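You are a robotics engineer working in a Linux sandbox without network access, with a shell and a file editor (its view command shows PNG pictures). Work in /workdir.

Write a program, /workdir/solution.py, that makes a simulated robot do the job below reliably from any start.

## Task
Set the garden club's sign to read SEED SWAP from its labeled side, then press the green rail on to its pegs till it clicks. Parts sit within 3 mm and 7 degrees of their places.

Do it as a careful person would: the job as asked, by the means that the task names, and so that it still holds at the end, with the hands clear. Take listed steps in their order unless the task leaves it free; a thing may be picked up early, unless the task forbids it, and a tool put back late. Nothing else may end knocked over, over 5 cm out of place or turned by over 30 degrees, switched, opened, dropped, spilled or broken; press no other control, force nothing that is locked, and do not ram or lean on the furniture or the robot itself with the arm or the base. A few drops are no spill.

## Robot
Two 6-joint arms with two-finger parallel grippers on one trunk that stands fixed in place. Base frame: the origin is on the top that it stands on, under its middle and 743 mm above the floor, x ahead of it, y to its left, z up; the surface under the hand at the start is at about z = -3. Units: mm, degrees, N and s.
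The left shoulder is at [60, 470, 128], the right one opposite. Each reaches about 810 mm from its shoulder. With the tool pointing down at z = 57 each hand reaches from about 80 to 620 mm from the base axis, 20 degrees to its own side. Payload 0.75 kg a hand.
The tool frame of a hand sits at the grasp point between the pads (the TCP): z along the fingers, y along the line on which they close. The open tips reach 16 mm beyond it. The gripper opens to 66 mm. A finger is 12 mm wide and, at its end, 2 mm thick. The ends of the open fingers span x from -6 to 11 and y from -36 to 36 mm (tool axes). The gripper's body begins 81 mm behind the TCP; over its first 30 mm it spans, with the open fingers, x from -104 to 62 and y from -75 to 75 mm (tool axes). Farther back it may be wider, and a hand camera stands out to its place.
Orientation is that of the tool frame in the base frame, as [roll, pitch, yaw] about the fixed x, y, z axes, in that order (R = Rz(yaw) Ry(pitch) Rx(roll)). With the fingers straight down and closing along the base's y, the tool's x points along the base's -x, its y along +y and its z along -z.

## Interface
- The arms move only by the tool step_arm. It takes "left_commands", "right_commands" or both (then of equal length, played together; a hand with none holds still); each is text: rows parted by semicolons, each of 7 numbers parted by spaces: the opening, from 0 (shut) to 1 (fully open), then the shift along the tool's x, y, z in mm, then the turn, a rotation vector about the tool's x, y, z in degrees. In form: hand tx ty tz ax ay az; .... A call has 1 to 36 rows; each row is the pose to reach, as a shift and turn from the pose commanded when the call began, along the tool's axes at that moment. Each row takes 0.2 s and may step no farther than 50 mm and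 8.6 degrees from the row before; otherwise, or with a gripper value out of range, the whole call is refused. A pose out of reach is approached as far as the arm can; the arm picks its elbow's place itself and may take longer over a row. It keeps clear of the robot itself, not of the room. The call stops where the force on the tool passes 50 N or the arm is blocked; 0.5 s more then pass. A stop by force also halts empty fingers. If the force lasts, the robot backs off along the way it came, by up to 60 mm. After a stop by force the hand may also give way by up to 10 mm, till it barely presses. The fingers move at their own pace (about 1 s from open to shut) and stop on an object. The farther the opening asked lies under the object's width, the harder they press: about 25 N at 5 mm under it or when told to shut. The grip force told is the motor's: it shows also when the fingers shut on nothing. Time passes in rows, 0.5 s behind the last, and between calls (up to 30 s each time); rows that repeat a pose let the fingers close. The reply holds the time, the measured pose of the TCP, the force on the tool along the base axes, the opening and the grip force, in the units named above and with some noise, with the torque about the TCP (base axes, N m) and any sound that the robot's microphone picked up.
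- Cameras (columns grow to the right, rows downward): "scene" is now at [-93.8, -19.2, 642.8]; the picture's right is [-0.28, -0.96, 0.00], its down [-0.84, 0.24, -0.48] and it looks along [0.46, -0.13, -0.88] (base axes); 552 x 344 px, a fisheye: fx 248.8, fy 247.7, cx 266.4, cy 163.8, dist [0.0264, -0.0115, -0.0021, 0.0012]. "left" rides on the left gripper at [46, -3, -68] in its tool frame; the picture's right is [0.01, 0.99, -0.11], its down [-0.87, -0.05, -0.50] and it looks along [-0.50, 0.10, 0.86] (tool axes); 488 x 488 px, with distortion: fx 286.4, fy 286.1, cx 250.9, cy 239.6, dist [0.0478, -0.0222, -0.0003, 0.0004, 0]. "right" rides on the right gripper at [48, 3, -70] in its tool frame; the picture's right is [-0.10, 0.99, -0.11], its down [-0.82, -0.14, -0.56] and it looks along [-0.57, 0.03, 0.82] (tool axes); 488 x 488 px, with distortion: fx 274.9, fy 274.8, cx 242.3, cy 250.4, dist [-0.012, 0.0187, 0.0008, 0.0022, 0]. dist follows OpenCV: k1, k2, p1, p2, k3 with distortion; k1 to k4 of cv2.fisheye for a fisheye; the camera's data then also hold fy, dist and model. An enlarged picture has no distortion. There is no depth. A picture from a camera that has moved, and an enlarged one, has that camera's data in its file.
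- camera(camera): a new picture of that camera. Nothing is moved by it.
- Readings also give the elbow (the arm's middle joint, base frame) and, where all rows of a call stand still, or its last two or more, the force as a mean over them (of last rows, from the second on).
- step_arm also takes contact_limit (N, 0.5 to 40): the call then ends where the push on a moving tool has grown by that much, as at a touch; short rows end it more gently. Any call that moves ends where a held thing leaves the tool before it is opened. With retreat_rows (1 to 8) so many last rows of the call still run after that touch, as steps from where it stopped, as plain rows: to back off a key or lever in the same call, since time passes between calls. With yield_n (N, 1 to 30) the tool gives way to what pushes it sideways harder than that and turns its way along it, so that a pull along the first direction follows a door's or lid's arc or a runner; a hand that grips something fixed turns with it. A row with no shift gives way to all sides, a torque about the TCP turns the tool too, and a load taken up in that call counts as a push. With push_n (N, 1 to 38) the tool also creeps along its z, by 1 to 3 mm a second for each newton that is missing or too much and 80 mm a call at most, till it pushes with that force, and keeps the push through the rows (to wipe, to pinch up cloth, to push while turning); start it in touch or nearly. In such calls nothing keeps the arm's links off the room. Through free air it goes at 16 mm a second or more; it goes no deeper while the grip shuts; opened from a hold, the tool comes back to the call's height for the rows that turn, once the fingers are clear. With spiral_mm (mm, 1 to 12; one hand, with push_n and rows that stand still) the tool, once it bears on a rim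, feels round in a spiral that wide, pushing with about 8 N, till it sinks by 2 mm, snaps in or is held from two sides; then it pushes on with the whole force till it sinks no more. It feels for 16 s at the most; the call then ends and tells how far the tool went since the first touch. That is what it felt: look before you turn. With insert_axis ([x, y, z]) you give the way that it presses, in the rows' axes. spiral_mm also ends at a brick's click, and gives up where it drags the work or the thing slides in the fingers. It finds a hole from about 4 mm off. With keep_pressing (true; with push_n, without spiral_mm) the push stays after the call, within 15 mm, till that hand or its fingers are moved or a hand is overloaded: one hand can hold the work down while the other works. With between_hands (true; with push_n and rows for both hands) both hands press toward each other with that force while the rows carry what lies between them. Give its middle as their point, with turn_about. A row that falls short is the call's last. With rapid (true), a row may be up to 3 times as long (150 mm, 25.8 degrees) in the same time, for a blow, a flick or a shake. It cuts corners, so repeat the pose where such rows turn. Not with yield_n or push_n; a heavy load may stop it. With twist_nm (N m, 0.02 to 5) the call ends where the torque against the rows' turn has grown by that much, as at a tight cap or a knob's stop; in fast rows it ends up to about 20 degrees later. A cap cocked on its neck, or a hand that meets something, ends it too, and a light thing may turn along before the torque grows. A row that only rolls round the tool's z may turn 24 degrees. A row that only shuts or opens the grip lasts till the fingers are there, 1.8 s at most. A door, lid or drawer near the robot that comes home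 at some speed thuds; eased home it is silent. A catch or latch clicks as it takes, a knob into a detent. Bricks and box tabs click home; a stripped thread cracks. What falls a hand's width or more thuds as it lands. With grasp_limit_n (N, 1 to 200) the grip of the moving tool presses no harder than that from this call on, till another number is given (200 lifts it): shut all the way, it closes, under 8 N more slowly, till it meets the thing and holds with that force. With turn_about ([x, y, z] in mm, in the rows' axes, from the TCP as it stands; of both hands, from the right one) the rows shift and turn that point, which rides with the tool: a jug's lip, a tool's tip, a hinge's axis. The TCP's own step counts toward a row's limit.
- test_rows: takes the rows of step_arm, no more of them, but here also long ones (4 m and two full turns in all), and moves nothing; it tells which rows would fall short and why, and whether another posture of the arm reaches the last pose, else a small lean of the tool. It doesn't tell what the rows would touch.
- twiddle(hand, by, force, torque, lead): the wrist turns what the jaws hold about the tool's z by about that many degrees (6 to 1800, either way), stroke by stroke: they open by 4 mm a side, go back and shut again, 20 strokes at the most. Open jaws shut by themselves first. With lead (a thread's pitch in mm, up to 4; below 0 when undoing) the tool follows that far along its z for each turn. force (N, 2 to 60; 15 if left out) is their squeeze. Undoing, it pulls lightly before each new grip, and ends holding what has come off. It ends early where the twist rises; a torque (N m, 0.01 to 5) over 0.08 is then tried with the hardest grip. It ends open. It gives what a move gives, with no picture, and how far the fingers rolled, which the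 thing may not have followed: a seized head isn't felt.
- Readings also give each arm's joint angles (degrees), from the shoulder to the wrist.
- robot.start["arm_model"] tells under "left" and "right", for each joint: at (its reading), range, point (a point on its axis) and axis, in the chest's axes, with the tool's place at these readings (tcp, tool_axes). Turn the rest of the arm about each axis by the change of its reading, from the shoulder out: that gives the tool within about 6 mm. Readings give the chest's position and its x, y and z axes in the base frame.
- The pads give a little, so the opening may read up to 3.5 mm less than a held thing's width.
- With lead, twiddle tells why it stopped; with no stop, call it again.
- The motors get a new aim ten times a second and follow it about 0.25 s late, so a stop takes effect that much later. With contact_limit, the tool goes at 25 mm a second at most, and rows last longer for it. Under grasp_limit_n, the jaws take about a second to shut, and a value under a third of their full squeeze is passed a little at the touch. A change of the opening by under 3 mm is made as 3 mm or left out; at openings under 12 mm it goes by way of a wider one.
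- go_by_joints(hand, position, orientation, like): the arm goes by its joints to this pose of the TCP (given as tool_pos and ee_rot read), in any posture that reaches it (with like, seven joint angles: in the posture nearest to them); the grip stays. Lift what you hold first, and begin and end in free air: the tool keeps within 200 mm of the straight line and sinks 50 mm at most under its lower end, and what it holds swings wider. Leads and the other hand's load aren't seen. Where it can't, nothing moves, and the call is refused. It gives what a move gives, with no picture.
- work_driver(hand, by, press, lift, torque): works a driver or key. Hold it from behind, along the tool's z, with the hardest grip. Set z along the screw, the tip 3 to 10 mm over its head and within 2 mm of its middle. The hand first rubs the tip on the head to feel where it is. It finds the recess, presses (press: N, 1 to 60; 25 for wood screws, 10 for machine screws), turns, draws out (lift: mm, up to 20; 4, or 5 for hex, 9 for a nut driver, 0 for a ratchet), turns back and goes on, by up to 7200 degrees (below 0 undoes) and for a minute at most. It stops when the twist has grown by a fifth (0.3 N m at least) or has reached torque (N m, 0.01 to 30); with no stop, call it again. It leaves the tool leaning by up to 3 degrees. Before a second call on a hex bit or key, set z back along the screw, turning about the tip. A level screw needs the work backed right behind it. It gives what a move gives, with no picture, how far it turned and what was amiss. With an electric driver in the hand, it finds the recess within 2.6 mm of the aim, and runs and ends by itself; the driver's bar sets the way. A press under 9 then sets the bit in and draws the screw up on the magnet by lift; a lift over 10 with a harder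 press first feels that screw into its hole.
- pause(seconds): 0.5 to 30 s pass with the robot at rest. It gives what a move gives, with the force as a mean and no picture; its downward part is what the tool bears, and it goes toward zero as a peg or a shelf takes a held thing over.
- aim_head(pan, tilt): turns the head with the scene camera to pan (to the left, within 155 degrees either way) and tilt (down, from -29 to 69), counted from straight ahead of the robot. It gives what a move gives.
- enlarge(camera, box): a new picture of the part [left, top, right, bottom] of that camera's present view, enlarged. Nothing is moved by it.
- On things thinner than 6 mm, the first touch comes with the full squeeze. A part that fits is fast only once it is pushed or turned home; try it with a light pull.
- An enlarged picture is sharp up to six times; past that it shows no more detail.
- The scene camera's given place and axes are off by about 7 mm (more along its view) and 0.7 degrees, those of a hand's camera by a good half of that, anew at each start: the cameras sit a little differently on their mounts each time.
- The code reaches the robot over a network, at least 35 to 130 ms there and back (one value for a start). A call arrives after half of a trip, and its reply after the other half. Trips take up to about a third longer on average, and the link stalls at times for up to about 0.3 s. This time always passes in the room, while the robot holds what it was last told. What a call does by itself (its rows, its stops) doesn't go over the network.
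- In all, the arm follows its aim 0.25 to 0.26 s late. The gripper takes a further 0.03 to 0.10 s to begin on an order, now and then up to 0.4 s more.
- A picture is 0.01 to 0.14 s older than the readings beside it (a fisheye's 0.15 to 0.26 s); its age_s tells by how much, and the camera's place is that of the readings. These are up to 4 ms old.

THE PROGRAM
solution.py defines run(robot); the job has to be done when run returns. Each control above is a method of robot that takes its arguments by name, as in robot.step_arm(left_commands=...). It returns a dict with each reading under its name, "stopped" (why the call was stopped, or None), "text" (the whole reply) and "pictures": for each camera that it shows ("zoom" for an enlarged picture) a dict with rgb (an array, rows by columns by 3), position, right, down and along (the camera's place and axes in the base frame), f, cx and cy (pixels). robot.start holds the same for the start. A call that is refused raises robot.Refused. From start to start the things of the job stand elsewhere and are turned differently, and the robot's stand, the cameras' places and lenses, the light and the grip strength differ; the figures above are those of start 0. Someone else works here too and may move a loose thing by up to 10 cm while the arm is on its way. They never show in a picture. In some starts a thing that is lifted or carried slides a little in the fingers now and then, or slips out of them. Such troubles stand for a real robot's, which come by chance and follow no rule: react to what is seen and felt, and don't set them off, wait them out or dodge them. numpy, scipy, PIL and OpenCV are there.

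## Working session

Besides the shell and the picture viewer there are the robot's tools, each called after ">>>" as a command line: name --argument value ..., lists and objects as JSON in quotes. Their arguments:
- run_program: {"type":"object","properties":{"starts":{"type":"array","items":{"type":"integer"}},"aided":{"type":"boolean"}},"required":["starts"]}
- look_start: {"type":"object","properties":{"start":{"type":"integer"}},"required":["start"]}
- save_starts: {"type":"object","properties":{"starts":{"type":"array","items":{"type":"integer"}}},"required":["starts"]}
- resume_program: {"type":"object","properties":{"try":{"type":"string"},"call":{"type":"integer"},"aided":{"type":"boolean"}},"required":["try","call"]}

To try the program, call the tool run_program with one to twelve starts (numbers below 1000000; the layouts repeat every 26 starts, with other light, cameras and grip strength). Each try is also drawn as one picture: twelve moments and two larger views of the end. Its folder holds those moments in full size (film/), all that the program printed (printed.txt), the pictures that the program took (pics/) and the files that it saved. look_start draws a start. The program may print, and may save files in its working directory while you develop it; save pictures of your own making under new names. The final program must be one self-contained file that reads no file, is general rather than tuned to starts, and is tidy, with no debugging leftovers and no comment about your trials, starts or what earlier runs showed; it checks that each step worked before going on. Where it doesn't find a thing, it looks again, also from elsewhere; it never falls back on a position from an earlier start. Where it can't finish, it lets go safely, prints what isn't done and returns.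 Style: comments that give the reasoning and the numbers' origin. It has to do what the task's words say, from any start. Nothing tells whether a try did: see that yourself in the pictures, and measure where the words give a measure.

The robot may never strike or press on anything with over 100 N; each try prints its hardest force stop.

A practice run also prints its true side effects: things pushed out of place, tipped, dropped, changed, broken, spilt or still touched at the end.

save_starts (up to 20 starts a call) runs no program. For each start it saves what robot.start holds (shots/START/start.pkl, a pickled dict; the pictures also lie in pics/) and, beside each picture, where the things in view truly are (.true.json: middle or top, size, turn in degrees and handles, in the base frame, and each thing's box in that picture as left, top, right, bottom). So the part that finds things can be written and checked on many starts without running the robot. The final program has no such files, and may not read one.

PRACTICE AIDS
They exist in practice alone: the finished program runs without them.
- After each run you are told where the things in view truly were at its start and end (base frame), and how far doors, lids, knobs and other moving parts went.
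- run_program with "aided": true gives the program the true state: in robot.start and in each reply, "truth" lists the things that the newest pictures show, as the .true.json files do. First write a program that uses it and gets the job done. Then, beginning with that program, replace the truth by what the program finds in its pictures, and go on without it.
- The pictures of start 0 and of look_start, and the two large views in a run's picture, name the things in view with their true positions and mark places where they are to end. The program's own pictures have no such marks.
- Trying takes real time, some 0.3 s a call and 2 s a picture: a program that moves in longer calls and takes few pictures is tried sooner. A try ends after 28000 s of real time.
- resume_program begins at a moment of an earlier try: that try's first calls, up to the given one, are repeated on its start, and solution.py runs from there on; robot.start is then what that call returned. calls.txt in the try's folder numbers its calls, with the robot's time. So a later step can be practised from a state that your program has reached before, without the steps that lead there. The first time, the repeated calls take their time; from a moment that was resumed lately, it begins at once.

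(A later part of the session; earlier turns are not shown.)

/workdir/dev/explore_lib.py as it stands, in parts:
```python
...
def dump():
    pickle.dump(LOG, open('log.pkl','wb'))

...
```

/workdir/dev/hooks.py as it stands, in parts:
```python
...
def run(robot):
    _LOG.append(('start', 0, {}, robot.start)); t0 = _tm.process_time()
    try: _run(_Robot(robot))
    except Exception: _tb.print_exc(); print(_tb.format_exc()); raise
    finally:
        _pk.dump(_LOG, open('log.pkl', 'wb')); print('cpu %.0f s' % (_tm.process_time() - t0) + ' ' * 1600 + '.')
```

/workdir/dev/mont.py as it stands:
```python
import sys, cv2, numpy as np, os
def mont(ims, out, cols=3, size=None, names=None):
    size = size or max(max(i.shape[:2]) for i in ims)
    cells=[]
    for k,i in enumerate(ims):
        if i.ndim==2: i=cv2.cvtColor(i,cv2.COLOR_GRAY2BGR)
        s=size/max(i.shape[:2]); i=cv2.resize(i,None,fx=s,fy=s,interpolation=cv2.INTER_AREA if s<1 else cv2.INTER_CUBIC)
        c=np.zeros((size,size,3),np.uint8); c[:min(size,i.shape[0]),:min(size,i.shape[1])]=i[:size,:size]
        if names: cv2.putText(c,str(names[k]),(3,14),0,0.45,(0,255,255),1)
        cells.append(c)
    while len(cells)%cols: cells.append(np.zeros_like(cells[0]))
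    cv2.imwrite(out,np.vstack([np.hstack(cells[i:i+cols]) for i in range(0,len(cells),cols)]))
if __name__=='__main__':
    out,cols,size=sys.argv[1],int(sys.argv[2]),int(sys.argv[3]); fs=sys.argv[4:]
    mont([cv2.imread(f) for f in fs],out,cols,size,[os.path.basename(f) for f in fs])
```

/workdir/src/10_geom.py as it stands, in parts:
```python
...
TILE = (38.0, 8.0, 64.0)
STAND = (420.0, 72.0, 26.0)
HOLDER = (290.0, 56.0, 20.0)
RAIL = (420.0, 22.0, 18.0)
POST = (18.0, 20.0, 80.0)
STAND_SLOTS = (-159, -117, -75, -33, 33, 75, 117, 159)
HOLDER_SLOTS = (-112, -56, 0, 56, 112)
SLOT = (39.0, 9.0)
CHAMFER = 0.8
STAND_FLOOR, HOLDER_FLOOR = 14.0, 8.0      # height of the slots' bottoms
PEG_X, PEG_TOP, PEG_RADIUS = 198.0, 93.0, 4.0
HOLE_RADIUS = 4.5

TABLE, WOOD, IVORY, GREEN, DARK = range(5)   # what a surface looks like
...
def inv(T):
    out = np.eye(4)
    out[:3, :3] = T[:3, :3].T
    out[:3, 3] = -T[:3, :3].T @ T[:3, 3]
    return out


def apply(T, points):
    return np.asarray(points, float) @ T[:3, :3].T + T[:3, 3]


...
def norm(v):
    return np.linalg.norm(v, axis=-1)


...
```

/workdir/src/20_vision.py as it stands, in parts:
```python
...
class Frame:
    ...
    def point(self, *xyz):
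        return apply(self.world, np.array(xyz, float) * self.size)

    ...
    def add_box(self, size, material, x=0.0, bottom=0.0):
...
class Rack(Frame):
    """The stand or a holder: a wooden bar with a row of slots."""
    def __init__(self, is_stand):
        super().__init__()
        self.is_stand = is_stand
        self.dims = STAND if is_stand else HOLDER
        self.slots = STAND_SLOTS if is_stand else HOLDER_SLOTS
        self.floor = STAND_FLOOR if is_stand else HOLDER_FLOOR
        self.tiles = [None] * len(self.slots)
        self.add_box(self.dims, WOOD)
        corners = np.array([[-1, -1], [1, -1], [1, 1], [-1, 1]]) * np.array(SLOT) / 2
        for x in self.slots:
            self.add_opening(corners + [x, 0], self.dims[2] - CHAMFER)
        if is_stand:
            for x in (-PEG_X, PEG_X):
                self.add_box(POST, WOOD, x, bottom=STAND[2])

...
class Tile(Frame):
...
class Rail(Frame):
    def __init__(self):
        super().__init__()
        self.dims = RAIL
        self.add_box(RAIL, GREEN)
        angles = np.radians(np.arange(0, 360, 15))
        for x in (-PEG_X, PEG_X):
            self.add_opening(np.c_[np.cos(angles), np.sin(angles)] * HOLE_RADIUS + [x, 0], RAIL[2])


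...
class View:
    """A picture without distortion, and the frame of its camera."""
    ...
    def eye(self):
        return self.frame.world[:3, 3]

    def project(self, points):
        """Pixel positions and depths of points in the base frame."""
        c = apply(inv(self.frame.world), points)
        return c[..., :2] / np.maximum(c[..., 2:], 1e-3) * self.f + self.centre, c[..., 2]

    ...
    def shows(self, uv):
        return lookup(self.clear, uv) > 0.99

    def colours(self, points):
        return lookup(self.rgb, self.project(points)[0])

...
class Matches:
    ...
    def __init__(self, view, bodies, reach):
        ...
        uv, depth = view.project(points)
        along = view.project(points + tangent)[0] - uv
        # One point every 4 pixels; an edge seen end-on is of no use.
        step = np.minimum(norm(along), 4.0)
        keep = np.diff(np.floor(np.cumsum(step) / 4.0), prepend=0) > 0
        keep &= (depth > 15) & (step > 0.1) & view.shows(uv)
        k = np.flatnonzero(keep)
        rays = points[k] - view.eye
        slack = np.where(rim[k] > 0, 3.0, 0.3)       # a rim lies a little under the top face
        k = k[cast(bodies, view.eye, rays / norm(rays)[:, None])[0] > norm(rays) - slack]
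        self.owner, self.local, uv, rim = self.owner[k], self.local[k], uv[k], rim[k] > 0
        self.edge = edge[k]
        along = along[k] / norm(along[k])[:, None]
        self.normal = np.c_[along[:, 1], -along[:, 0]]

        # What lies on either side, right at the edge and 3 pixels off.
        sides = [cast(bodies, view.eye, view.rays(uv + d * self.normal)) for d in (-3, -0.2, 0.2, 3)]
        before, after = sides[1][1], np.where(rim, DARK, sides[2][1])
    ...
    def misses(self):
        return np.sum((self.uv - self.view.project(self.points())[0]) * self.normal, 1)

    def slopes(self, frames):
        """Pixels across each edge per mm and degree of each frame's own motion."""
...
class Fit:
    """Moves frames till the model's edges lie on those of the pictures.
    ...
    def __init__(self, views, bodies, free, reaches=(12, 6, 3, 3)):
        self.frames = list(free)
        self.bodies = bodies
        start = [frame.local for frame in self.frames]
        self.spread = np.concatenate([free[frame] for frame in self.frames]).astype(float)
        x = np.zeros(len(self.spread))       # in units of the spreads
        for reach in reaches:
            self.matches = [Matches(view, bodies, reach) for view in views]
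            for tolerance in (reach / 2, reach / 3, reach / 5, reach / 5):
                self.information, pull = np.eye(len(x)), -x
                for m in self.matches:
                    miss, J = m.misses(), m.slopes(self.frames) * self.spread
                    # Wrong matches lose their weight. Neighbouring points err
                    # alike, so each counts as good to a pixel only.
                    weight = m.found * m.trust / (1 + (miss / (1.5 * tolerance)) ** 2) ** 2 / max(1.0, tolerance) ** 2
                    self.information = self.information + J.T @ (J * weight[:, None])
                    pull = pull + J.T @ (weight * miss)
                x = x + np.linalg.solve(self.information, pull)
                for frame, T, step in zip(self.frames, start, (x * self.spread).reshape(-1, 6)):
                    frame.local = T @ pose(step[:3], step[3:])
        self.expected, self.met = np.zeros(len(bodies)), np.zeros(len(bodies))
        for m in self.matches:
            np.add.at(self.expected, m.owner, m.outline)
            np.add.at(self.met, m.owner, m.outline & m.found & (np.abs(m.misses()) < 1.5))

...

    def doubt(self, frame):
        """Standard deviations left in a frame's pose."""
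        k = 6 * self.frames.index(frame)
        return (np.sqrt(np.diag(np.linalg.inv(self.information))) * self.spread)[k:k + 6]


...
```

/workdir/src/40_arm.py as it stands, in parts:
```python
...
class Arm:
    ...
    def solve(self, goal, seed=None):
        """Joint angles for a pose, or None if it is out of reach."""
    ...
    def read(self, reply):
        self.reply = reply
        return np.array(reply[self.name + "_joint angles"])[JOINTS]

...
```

>>> run_program --starts '[0,3,5]' --aided true

```text
start 0: the program ran to its end; ended at 68 s after 51 calls; force stops 0; side effects: none; picture: runs/005_start0/film.png
truly, at the start (base frame, mm): sign stand middle [150.0, 81.0, 46.0], turned -96.0 degrees; letter p tile middle [261.0, 293.0, 40.0], turned 93.0 degrees; letter e tile middle [264.0, 234.0, 40.0], turned 93.0 degrees; letter s tile middle [245.0, -260.0, 40.0], turned 98.0 degrees; letter w tile middle [225.0, -84.0, 40.0], turned -82.0 degrees; letter d tile middle [251.0, -319.0, 40.0], turned 96.0 degrees; letter s tile middle [238.0, -201.0, 40.0], turned 96.0 degrees; letter a tile middle [274.0, 57.0, 40.0], turned -88.0 degrees; letter e tile middle [271.0, 116.0, 40.0], turned 92.0 degrees; top rail middle [397.0, -52.0, 7.0], turned -90.0 degrees; letter r tile middle [232.0, -143.0, 40.0], turned -84.0 degrees; letter b tile middle [267.0, 175.0, 40.0], turned -87.0 degrees; letter holder middle [238.0, -201.0, 8.0], turned -84.0 degrees; letter holder middle [267.0, 175.0, 8.0], turned -87.0 degrees
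truly, at the end (base frame, mm): sign stand middle [150.0, 81.0, 46.0], turned -96.0 degrees; letter p tile middle [261.0, 293.0, 40.0], turned 93.0 degrees; letter e tile middle [264.0, 234.0, 40.0], turned 93.0 degrees; letter s tile middle [245.0, -260.0, 40.0], turned 98.0 degrees; letter w tile middle [225.0, -84.0, 40.0], turned -82.0 degrees; letter d tile middle [251.0, -319.0, 40.0], turned 96.0 degrees; letter s tile middle [238.0, -201.0, 40.0], turned 96.0 degrees; letter a tile middle [274.0, 57.0, 40.0], turned -88.0 degrees; letter e tile middle [271.0, 116.0, 40.0], turned 92.0 degrees; top rail middle [397.0, -52.0, 7.0], turned -90.0 degrees; letter b tile middle [267.0, 175.0, 40.0], turned -87.0 degrees; letter holder middle [238.0, -201.0, 8.0], turned -84.0 degrees; letter holder middle [267.0, 175.0, 8.0], turned -87.0 degrees; letter r tile middle [232.0, -143.0, 40.0], turned -84.0 degrees
  [41] right look [-0.61 -0.35  0.05 -0.23  0.1   0.22] 0.97 606 bend [-0.34 -0.17  0.53  0.64  0.26  1.12] lag [ 0.08 -0.14 -0.11  0.1   0.15  0.17  0.11  1.01  0.76 -0.02  0.17  0.17]
  [41] off [-0.91 -0.57  0.32 -0.28  0.17  0.24]
  [44] right look [ 3.58 -6.86 -3.55  0.48 -0.7  -0.16] 0.94 322 bend [-0.7  -1.69  3.5   0.07 -1.79  0.97] lag [-0.01 -0.14 -0.11  0.1   0.17  0.23  0.16  0.93  0.99 -0.02  0.17  0.17]
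  [46] right look [ 1.6   3.67  0.14 -0.3   0.21  0.03] 0.98 354 bend [-0.88 -0.8   2.04  0.28 -0.88  0.69] lag [-0.01 -0.28 -0.11  0.33  0.17  0.23  0.16  0.93  0.99 -0.02  0.14  0.17]
  [46] off [ 2.29  3.53 -1.03 -0.46  0.02  0.11]
  [49] right look [-0.26 -0.32 -0.05 -0.29 -0.34 -0.19] 0.97 689 bend [-0.67 -0.74  1.92 -0.25 -0.61  1.29] lag [-0.01 -0.28 -0.05  0.36  0.17  0.04  0.16  1.86  0.99 -0.02  0.17  0.17]
  [49] off [-0.27 -0.75 -7.4  -1.17 -0.17 -0.37]
cpu 5 s                                                                                                                                                                                                                                                                                                                                                                                                                                                                                                                                                                                                                                                                                                                                                                                                                                                                                                                                                                                                                                                                                                                                                                                                                                                                                                                                                                                                                                                                                                                                                                                                                                                                .

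start 3: the program ran to its end; ended at 63 s after 51 calls; force stops 0; side effects: none; picture: runs/005_start3/film.png
truly, at the start (base frame, mm): sign stand middle [171.0, -80.0, 36.0], turned 78.0 degrees; letter p tile middle [328.0, 86.0, 30.0], turned -88.0 degrees; letter e tile middle [283.0, -222.0, 30.0], turned -94.0 degrees; letter s tile middle [271.0, -328.0, 30.0], turned 86.0 degrees; letter w tile middle [321.0, 247.0, 30.0], turned 92.0 degrees; letter d tile middle [323.0, 193.0, 30.0], turned 90.0 degrees; letter s tile middle [330.0, 32.0, 30.0], turned -90.0 degrees; letter a tile middle [295.0, -115.0, 30.0], turned 84.0 degrees; letter e tile middle [277.0, -275.0, 30.0], turned 82.0 degrees; top rail middle [398.0, -56.0, 0.0], turned 85.0 degrees; letter b tile middle [325.0, 140.0, 30.0], turned -88.0 degrees; letter holder middle [325.0, 140.0, 1.0], turned -88.0 degrees; letter r tile middle [289.0, -168.0, 30.0], turned -96.0 degrees; letter holder middle [283.0, -222.0, 1.0], turned -96.0 degrees
truly, at the end (base frame, mm): sign stand middle [171.0, -80.0, 36.0], turned 78.0 degrees; letter p tile middle [328.0, 86.0, 30.0], turned -88.0 degrees; letter e tile middle [283.0, -222.0, 30.0], turned -94.0 degrees; letter s tile middle [271.0, -328.0, 30.0], turned 86.0 degrees; letter w tile middle [321.0, 247.0, 30.0], turned 92.0 degrees; letter d tile middle [323.0, 193.0, 30.0], turned 90.0 degrees; letter s tile middle [330.0, 32.0, 30.0], turned -90.0 degrees; letter a tile middle [295.0, -115.0, 30.0], turned 84.0 degrees; letter e tile middle [277.0, -275.0, 30.0], turned 82.0 degrees; top rail middle [398.0, -56.0, 0.0], turned 85.0 degrees; letter holder middle [283.0, -222.0, 1.0], turned -96.0 degrees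; letter r tile middle [289.0, -168.0, 30.0], turned -96.0 degrees; letter b tile middle [325.0, 140.0, 30.0], turned -88.0 degrees; letter holder middle [325.0, 140.0, 1.0], turned -88.0 degrees
 right look [ 0.16 -0.21 -0.67 -0.03  0.53  0.03] 0.97 637 bend [ 3.84 -1.63  1.24 -3.48 -0.8   5.01] lag [ 0.14  0.07 -0.35  0.16  0.33  0.17  0.14  1.04  0.88  0.09  0.21  0.04]
  [41] off [-0.65 -0.55 -1.98 -0.19  0.79  0.14]
  [44] right look [  5.08 -16.9   -4.97  -0.3    0.46   0.21] 0.85 287 bend [ 1.62 -3.82  4.39 -2.65 -1.29  2.29] lag [ 0.16  0.07 -0.35  0.16  0.33  0.17  0.14  1.04  1.18  0.1   0.21  0.04]
  [46] right look [ 3.16 16.52 -3.38 -0.31 -0.6  -0.09] 0.93 314 bend [ 2.34 -0.5   1.18 -3.7  -1.27  3.67] lag [ 0.16 -0.07 -0.35  0.16  0.33  0.48  0.14  1.04  1.18  0.31 -0.    0.04]
  [46] off [ 2.81 17.25 -4.09 -0.21 -0.5   0.11]
  [49] right look [-0.25  6.08  0.82 -0.17 -0.4   0.05] 0.98 675 bend [ 2.99  0.45 -0.12 -4.4  -0.87  4.63] lag [ 0.16 -0.07 -0.29  0.34  0.42  0.48  0.24  1.2   1.18  0.31 -0.    0.15]
  [49] off [-0.17  6.62  0.24 -0.22 -0.54  0.14]
cpu 5 s                                                                                                                                                                                                                                                                                                                                                                                                                                                                                                                                                                                                                                                                                                                                                                                                                                                                                                                                                                                                                                                                                                                                                                                                                                                                                                                                                          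                                                                                                                                                                                                                                                                                                      .

start 5: the program ran to its end; ended at 64 s after 51 calls; force stops 0; side effects: none; picture: runs/005_start5/film.png
truly, at the start (base frame, mm): sign stand middle [157.0, -11.0, 40.0], turned 91.0 degrees; letter p tile middle [257.0, 77.0, 33.0], turned -87.0 degrees; letter e tile middle [245.0, 316.0, 33.0], turned 93.0 degrees; letter s tile middle [329.0, -324.0, 33.0], turned -87.0 degrees; letter w tile middle [254.0, 136.0, 33.0], turned -85.0 degrees; letter d tile middle [323.0, -204.0, 33.0], turned 93.0 degrees; letter s tile middle [317.0, -84.0, 33.0], turned 93.0 degrees; letter a tile middle [248.0, 256.0, 33.0], turned -88.0 degrees; letter e tile middle [326.0, -264.0, 33.0], turned -87.0 degrees; top rail middle [409.0, 7.0, 0.0], turned 93.0 degrees; letter b tile middle [251.0, 196.0, 33.0], turned -87.0 degrees; letter holder middle [251.0, 196.0, 1.0], turned -87.0 degrees; letter r tile middle [320.0, -144.0, 33.0], turned -87.0 degrees; letter holder middle [323.0, -204.0, 1.0], turned -87.0 degrees
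truly, at the end (base frame, mm): sign stand middle [157.0, -11.0, 40.0], turned 91.0 degrees; letter p tile middle [257.0, 77.0, 33.0], turned -87.0 degrees; letter e tile middle [245.0, 316.0, 33.0], turned 93.0 degrees; letter s tile middle [329.0, -324.0, 33.0], turned -87.0 degrees; letter w tile middle [254.0, 136.0, 33.0], turned -85.0 degrees; letter d tile middle [323.0, -204.0, 33.0], turned 93.0 degrees; letter s tile middle [317.0, -84.0, 33.0], turned 93.0 degrees; letter a tile middle [248.0, 256.0, 33.0], turned -88.0 degrees; letter e tile middle [326.0, -264.0, 33.0], turned -87.0 degrees; top rail middle [409.0, 7.0, 0.0], turned 93.0 degrees; letter b tile middle [251.0, 196.0, 33.0], turned -87.0 degrees; letter holder middle [323.0, -204.0, 1.0], turned -87.0 degrees; letter holder middle [251.0, 196.0, 1.0], turned -87.0 degrees; letter r tile middle [320.0, -144.0, 33.0], turned -87.0 degrees
  [41] right look [ 0.42 -0.83 -0.53 -0.01  0.41 -0.05] 0.97 563 bend [ 0.25 -2.94  1.98  3.36 -0.85  0.65] lag [ 0.15 -0.13  0.15  0.04  0.23  0.3   0.07  1.26  0.65  0.05  0.23  0.2 ]
  [41] off [ 1.24 -1.1  -0.43  0.3   0.47 -0.32]
  [44] right look [ 2.18  6.05 -4.65 -0.04 -0.32  0.18] 0.99 319 bend [ 0.32 -1.62  1.25  3.06 -1.48  0.57] lag [-0.03 -0.3   0.15  0.04  0.23  0.04  0.07  1.22  0.9   0.15  0.25  0.2 ]
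  [46] right look [-1.21  0.32 -0.06 -0.4  -0.49 -0.11] 0.98 351 bend [ 0.85 -1.48  1.03  2.22 -1.18  1.6 ] lag [-0.03 -0.3   0.15  0.21  0.23  0.04  0.23  1.22  0.9   0.15  0.25  0.39]
  [46] off [-1.78  0.44 -0.09 -0.44 -0.61 -0.07]
  [49] right look [ 0.69 -0.46 -0.33 -0.03  0.26 -0.1 ] 0.98 674 bend [ 0.6  -1.45  1.05  2.54 -1.12  1.31] lag [-0.03 -0.3   0.15  0.18  0.23  0.04  0.23  1.29  0.9   0.15  0.26 -0.02]
  [49] off [ 0.58 -0.49 -0.77 -0.09  0.23  0.3 ]
cpu 5 s                                                                                                                                                                                                                                                                                                                                                                                                                                                                                                                                                                                                                                                                                                                                                                                                                                                                                                                                                                                                                                                                                                                                                                                                                                                                                                                                                                                                                                                                                                                                                                                                                                                                .
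```

```bash
cd /workdir && sed -i "s/' ' \* 1600/' ' * 2500/" dev/hooks.py; for s in 0 3 5; do head -8 runs/005_start$s/printed.txt | cut -c1-100| tail -6; done; sed -n 10,20p runs/005_start0/printed.txt; python3 dev/mont.py tmp/a.png 3 560 runs/005_start3/fit_0{07,13,14,44,46,48}.jpg; ls runs/005_start3 | tr '\n' ' '
```

```text
  [3] True [-0.06 -2.27  2.5  -0.03  0.33  0.54]
  [4] [-0.25 -0.94  0.19 -0.01 -0.21 -0.18]
  [11] scale 1.0324199318582212 1.0547619047619048
  [11] [153.86  72.92  -3.  ] -95.88015787261338
  [11] [267.68 163.66  -3.  ] -87.24277174163063
  [11] [ 236.85 -204.6    -3.  ] -84.01610174213948
  [3] True [-2.94  3.45 -2.5   0.35  0.17  0.57]
  [4] [-0.27 -0.81 -0.03 -0.   -0.21 -0.2 ]
  [11] scale 0.9344617522186762 0.9595238095238096
  [11] [166.97 -82.79  -3.  ] -102.65098940008714
  [11] [318.43 129.87  -3.  ] -88.32780136255411
  [11] [ 273.23 -221.52   -3.  ] -96.93380940230273
  [3] True [-0.64 -2.98  5.64  0.2   0.61 -0.21]
  [4] [-0.26 -0.82  0.07  0.1  -0.2  -0.18]
  [11] scale 1.058059704248835 1.0714285714285714
  [11] [152.17 -10.    -3.  ] -89.33677320972433
  [11] [ 313.82 -201.14   -3.  ] -87.24586788956164
  [11] [244.14 194.36  -3.  ] -87.30919836526627
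  [11] far 86
  [14] left look [ -3.86 -13.03  -8.84   2.94  -3.4   -2.15] 0.89 610 bend [ 3.4   1.17 -1.11 -4.12 -1.07  0.98] lag [ 0.09 -0.16  0.5   0.3   0.25  0.17  0.14  0.7   0.86  0.3   0.25  0.17]
  [16] left look [ 2.32 -4.15 -6.33  1.22 -0.55 -0.18] 0.99 271 bend [ 4.42  2.64 -1.49 -5.5  -1.74  2.09] lag [ 0.07 -0.16 -0.05  0.3   0.25  0.18  0.14  1.02  0.86  0.17  0.14  0.17]
  [18] left look [ 0.6  -1.34  2.76 -0.07 -0.13  0.32] 0.96 272 bend [ 4.57  2.55 -1.97 -5.67 -1.37  2.69] lag [ 0.07 -0.25 -0.05  0.3   0.25  0.18  0.13  1.02  0.86  0.17  0.14  0.17]
  [18] off [ 0.59 -1.3   2.25 -0.   -0.07  0.33]
  [21] left look [ 0.79 -0.43  1.37  0.08  0.38 -0.1 ] 0.98 592 bend [ 4.37  2.78 -2.53 -5.43 -0.68  2.36] lag [ 0.07 -0.25 -0.01  0.34  0.25  0.18  0.13  1.02  0.86  0.17  0.14  0.62]
  [21] off [ 1.03 -0.53  1.61  0.07  0.4   0.32]
  [24] left look [ 9.08  3.76 -4.89  0.13 -0.37  0.1 ] 0.96 346 bend [ 2.78  2.92 -1.74 -5.56 -1.52  0.81] lag [ 0.09 -0.01 -0.01  0.34  0.25  0.07  0.13  1.12  1.02  0.04  0.14  0.62]
  [26] left look [ 2.27 -2.45  0.69  0.18  0.59 -0.01] 0.97 357 bend [ 2.22  3.62 -2.71 -4.9  -0.8  -0.01] lag [-0.03 -0.01 -0.07  0.34  0.25  0.07  0.13  1.12  1.02  0.04 -0.1   0.21]
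  [26] off [ 1.78 -3.08  0.49  0.01  0.45 -0.51]
  [29] left look [-0.14  0.58 -0.25  0.04 -0.66  0.12] 0.98 710 bend [ 2.63  3.42 -2.43 -5.77 -1.12  0.92] lag [-0.03 -0.01 -0.07  0.34  0.25  0.2   0.13  1.12  1.02  0.04  0.02  0.21]
calls.txt film film.png fit_001.jpg fit_003.jpg fit_007.jpg fit_008.jpg fit_009.jpg fit_010.jpg fit_011.jpg fit_013.jpg fit_014.jpg fit_016.jpg fit_018.jpg fit_020.jpg fit_021.jpg fit_024.jpg fit_026.jpg fit_028.jpg fit_029.jpg fit_033.jpg fit_034.jpg fit_036.jpg fit_038.jpg fit_040.jpg fit_041.jpg fit_044.jpg fit_046.jpg fit_048.jpg fit_049.jpg log.pkl pics printed.txt solution.py 
```

View /workdir/tmp/a.png

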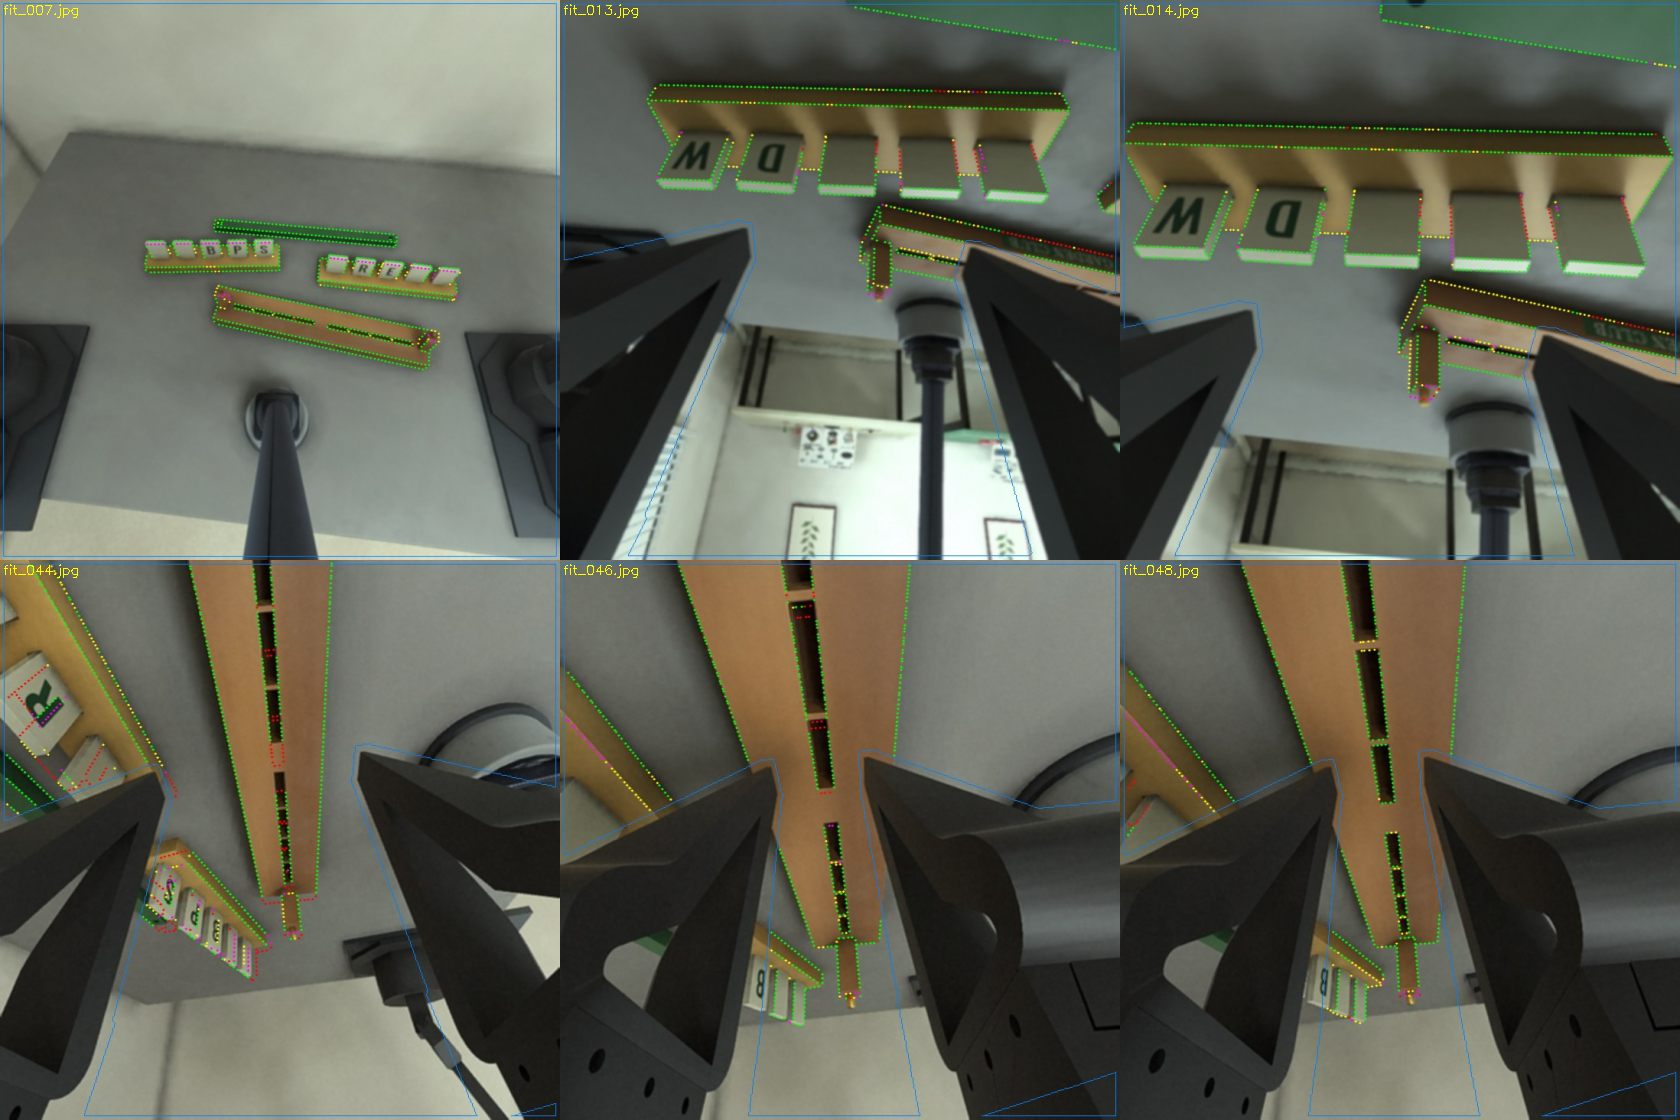

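```bash
cd /workdir && python3 - <<'EOF'
import re
p='src/20_vision.py'; s=open(p).read()
a=s.index("        self.expected, self.met = "); b=s.index("    def doubt(")
s=s[:a]+'''        # Short edges are the only ones that tell the place along a row, so
        # no edge counts for more than 5 points, however long it is.
        self.expected, self.met = np.zeros(len(bodies)), np.zeros(len(bodies))
        for m in self.matches:
            _, edge = np.unique(m.edge * len(bodies) + m.owner, return_inverse=True)
            share = m.outline * np.minimum(1, 5 / np.maximum(1, np.bincount(edge, m.outline)))[edge]
            np.add.at(self.expected, m.owner, share)
            np.add.at(self.met, m.owner, share * (m.found & (np.abs(m.misses()) < 1.5)))

    def support(self, *bodies):
        """Share and number of these bodies' outline points that lie on an edge."""
        k = [self.bodies.index(b) for b in bodies or self.bodies]
        return self.met[k].sum() / max(1.0, self.expected[k].sum()), self.met[k].sum()

'''+s[b:]
open(p,'w').write(s)
EOF
cd dev && cat >> vt.py <<'EOF'
def load(run):
    L=pickle.load(open(f'/workdir/runs/{run}/log.pkl','rb'))
    return {e[1]:e for e in L if e[0]!='fit'},[e for e in L if e[0]=='fit']
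def getpic(calls,n):
    p=dict(list(calls[n][3]['pictures'].values())[0]); p['rgb']=cv2.imdecode(p['rgb'],1); return p
def rebuild(calls,e):
    d=e[2]; fr=[]
    for f in d['frames']:
        b={'Rack':lambda:Rack(f['stand']),'Tile':lambda:Tile(1),'Rail':Rail,'Frame':Frame}[f['cls']](); b.local=f['local'].copy(); b.size=f['size']; fr.append(b)
    for b,f in zip(fr,d['frames']):
        b.parent=None if f['parent'] is None else fr[f['parent']]
        if isinstance(b,Tile) and isinstance(b.parent,Rack):
            b.slot=int(np.argmin(abs(np.array(b.parent.slots)*b.size-b.local[0,3]))); b.turned=b.local[0,0]<0; b.parent.tiles[b.slot]=b
    views=[]
    for n,k,c in d['views']:
        v=View(getpic(calls,n),fr[k]); v.clear=np.unpackbits(c)[:v.clear.size].reshape(v.clear.shape).astype(np.float32); v.call=n; views.append(v)
    return views,fr[:d['n']],{fr[k]:v for k,v in d['free'].items()}
EOF
cat > ba.py <<'EOF'
import sys,vt
from vt import *
G=vars(vt)
PAR=[('TILE',0),('TILE',1),('TILE',2),('STAND',0),('STAND',1),('STAND',2),('HOLDER',0),('HOLDER',1),('HOLDER',2),('RAIL',0),('RAIL',1),('RAIL',2),('POST',0),('POST',1),('POST',2),('SLOT',0),('SLOT',1),('CHAMFER',None),('PEG_X',None),('HOLE_RADIUS',None),('STAND_SLOTS','o'),('STAND_FLOOR',None)]
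def mids():
    out={}
    for k,b in dict(S=Rack(True),H=Rack(False),T=Tile(1),R=Rail()).items():
        u,i=np.unique(b.edges[:,6],return_inverse=True); out[k]=(u,np.array([b.edges[i==j,:3].mean(0) for j in range(len(u))]))
    return out
M0=mids();DM=[]
for n,i in PAR:
    old=G[n]
    G[n]=old+.1 if i is None else tuple(x+.1*np.sign(x) for x in old) if i=='o' else tuple(x+.1*(j==i) for j,x in enumerate(old))
    M=mids(); DM.append({k:(M[k][1]-M0[k][1])/.1 for k in M}); G[n]=old
def key(b): return 'T' if isinstance(b,Tile) else 'R' if isinstance(b,Rail) else 'S' if b.is_stand else 'H'
HH=np.eye(len(PAR));gg=np.zeros(len(PAR))
for run in sys.argv[1:]:
    calls,fits=load(run); H=np.eye(len(PAR))*.3;g=np.zeros(len(PAR));n=0
    for e in {e[1]:e for e in fits}.values():
        if e[2]['n']<5 or e[1]<=7: continue
        views,B,free=rebuild(calls,e)
        F=Fit(views,B,free,(4,3))
        if F.support()[0]<0.8: continue
        n+=1;A=0;b=0
        for m in F.matches:
            r=m.misses();J=m.slopes(F.frames)*F.spread;Jg=[];loc=m.local.copy()
            for dm,(pn,_) in zip(DM,PAR):
                d=np.zeros_like(loc)
                for i,bd in enumerate(B):
                    s=m.owner==i;k=key(bd); d[s]=dm[k][np.searchsorted(M0[k][0],m.edge[s])]*bd.size
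                    if pn=='STAND_FLOOR' and getattr(bd.parent,'is_stand',0): d[s]=[0,0,1]
                m.local=loc+d*.1;Jg.append((r-m.misses())/.1)
            m.local=loc;J=np.c_[J,np.array(Jg).T];w=m.found*(m.trust==1)/(1+(r/1.5)**2)**2
            A=A+J.T@(J*w[:,None]);b=b+J.T@(w*r)
        k=len(F.spread);X=np.linalg.solve(A[:k,:k]+np.eye(k),np.c_[A[:k,k:],b[:k]])
        H+=A[k:,k:]-A[k:,:k]@X[:,:-1];g+=b[k:]-A[k:,:k]@X[:,-1]
    print(run,n,np.linalg.solve(H,g));HH+=H;gg+=g
for (n,i),d,s in zip(PAR,np.linalg.solve(HH,gg),np.sqrt(np.diag(np.linalg.inv(HH)))):
    print(n,i,'%.2f +-%.2f'%((G[n] if i is None else 33 if i=='o' else G[n][i])+d,s),end='; ')
EOF
python3 ba.py 005_start0 005_start3 005_start5
```

```text
005_start0 15 [-0.12  0.02 -0.68  1.12  0.15  0.62 -0.21 -0.04 -0.83 -0.4   0.31 -0.71 -0.36 -0.35  0.2   0.11 -0.08 -0.92 -0.59 -0.15  0.1   0.  ]
005_start3 14 [-0.14 -0.01 -0.72  0.47  0.03  1.33  0.02 -0.09 -0.95 -0.08  0.28 -0.77 -0.52 -0.24  0.28  0.13 -0.05 -0.88 -0.4  -0.18  0.02  0.  ]
005_start5 15 [-0.08 -0.03 -0.48  0.41  0.06  1.02  0.11 -0.03 -0.67  0.39  0.27 -0.75 -0.31 -0.11  0.06  0.17 -0.01 -0.9  -0.25 -0.11  0.09  0.  ]
TILE 0 37.89 +-0.03; TILE 1 7.99 +-0.01; TILE 2 63.38 +-0.06; STAND 0 420.39 +-0.16; STAND 1 72.07 +-0.03; STAND 2 27.03 +-0.06; HOLDER 0 289.97 +-0.09; HOLDER 1 55.95 +-0.03; HOLDER 2 19.20 +-0.04; RAIL 0 419.98 +-0.18; RAIL 1 22.29 +-0.04; RAIL 2 17.25 +-0.05; POST 0 17.65 +-0.06; POST 1 19.77 +-0.07; POST 2 80.17 +-0.11; SLOT 0 39.14 +-0.03; SLOT 1 8.95 +-0.01; CHAMFER None -0.08 +-0.04; PEG_X None 197.58 +-0.06; HOLE_RADIUS None 4.36 +-0.08; STAND_SLOTS o 33.07 +-0.05; STAND_FLOOR None 14.00 +-0.73; 
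```

```bash
cd /workdir && python3 - <<'EOF'
p='src/10_geom.py'; s=open(p).read()
s=s.replace("STAND = (420.0, 72.0, 26.0)","STAND = (420.0, 72.0, 27.8)").replace("POST = (18.0, 20.0, 80.0)","POST = (17.7, 19.8, 81.0)").replace("SLOT = (39.0, 9.0)\nCHAMFER = 0.8\n","SLOT = (39.1, 9.0)\nFOOT = 0.7      # rounded lower edges show this far over the top\n").replace("14.0, 8.0 ","16.0, 8.0 ").replace("HOLE_RADIUS = 4.5","HOLE_RADIUS = 4.4")
open(p,'w').write(s)
p='src/20_vision.py'; s=open(p).read()
s=s.replace("self.add_box(self.dims, WOOD)","self.add_box(self.dims, WOOD, bottom=FOOT)").replace("self.dims[2] - CHAMFER","self.dims[2]").replace("self.add_box(RAIL, GREEN)","self.add_box(RAIL, GREEN, bottom=FOOT)")
s=s.replace("        slack = np.where(rim[k] > 0, 3.0, 0.3)       # a rim lies a little under the top face\n","").replace("norm(rays) - slack]","norm(rays) - 0.3]")
open(p,'w').write(s)
EOF
cd dev; python3 ba.py 005_start0 005_start3 005_start5 | tail -1; cat > t3.py <<'EOF'
from vt import *
S={}
for run in ('005_start0','005_start3','005_start5'):
    calls,fits=load(run); th=calls[0][3]['truth']
    for e in fits:
        if e[1] not in (11,14,34): continue
        views,B,free=rebuild(calls,e); Fit(views,B,free,(4,3))
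        for t in B[4:]:
            c=t.point(0,0,32); tt=min((x for x in th if 'tile' in x['name']),key=lambda x:norm(np.array(x['centre'])-c))
            sg=1 if tt['yaw']<0 else -1
            if (e[1]==11)!=(sg>0): continue
            Z,X=np.mgrid[63.75:0:-.5,-18.75:19:.5]
            P=apply(t.world,np.stack([X*sg,0*X-4*sg,Z],-1)*t.size)
            for v in (views[1:3] if e[1]==11 else views[1:]):
                if v.shows(v.project(P)[0]).mean()>.98: S.setdefault(tt['name'][7].upper(),[]).append(v.colours(P))
pickle.dump(S,open('../tmp/letters.pkl','wb'))
rows=[np.hstack((S[k]+[S[k][0]*0]*8)[:8]) for k in sorted(S)]
cv2.imwrite('../tmp/a.png',np.hstack([np.vstack(rows[:4]),np.vstack(rows[4:])])[...,::-1])
EOF
python3 t3.py
```

```text
Traceback (most recent call last):
  File "/workdir/dev/ba.py", line 12, in <module>
    old=G[n]
        ~^^^
KeyError: 'CHAMFER'
[ WARN:0@1.678] global loadsave.cpp:1063 imwrite_ Unsupported depth image for selected encoder is fallbacked to CV_8U.
```

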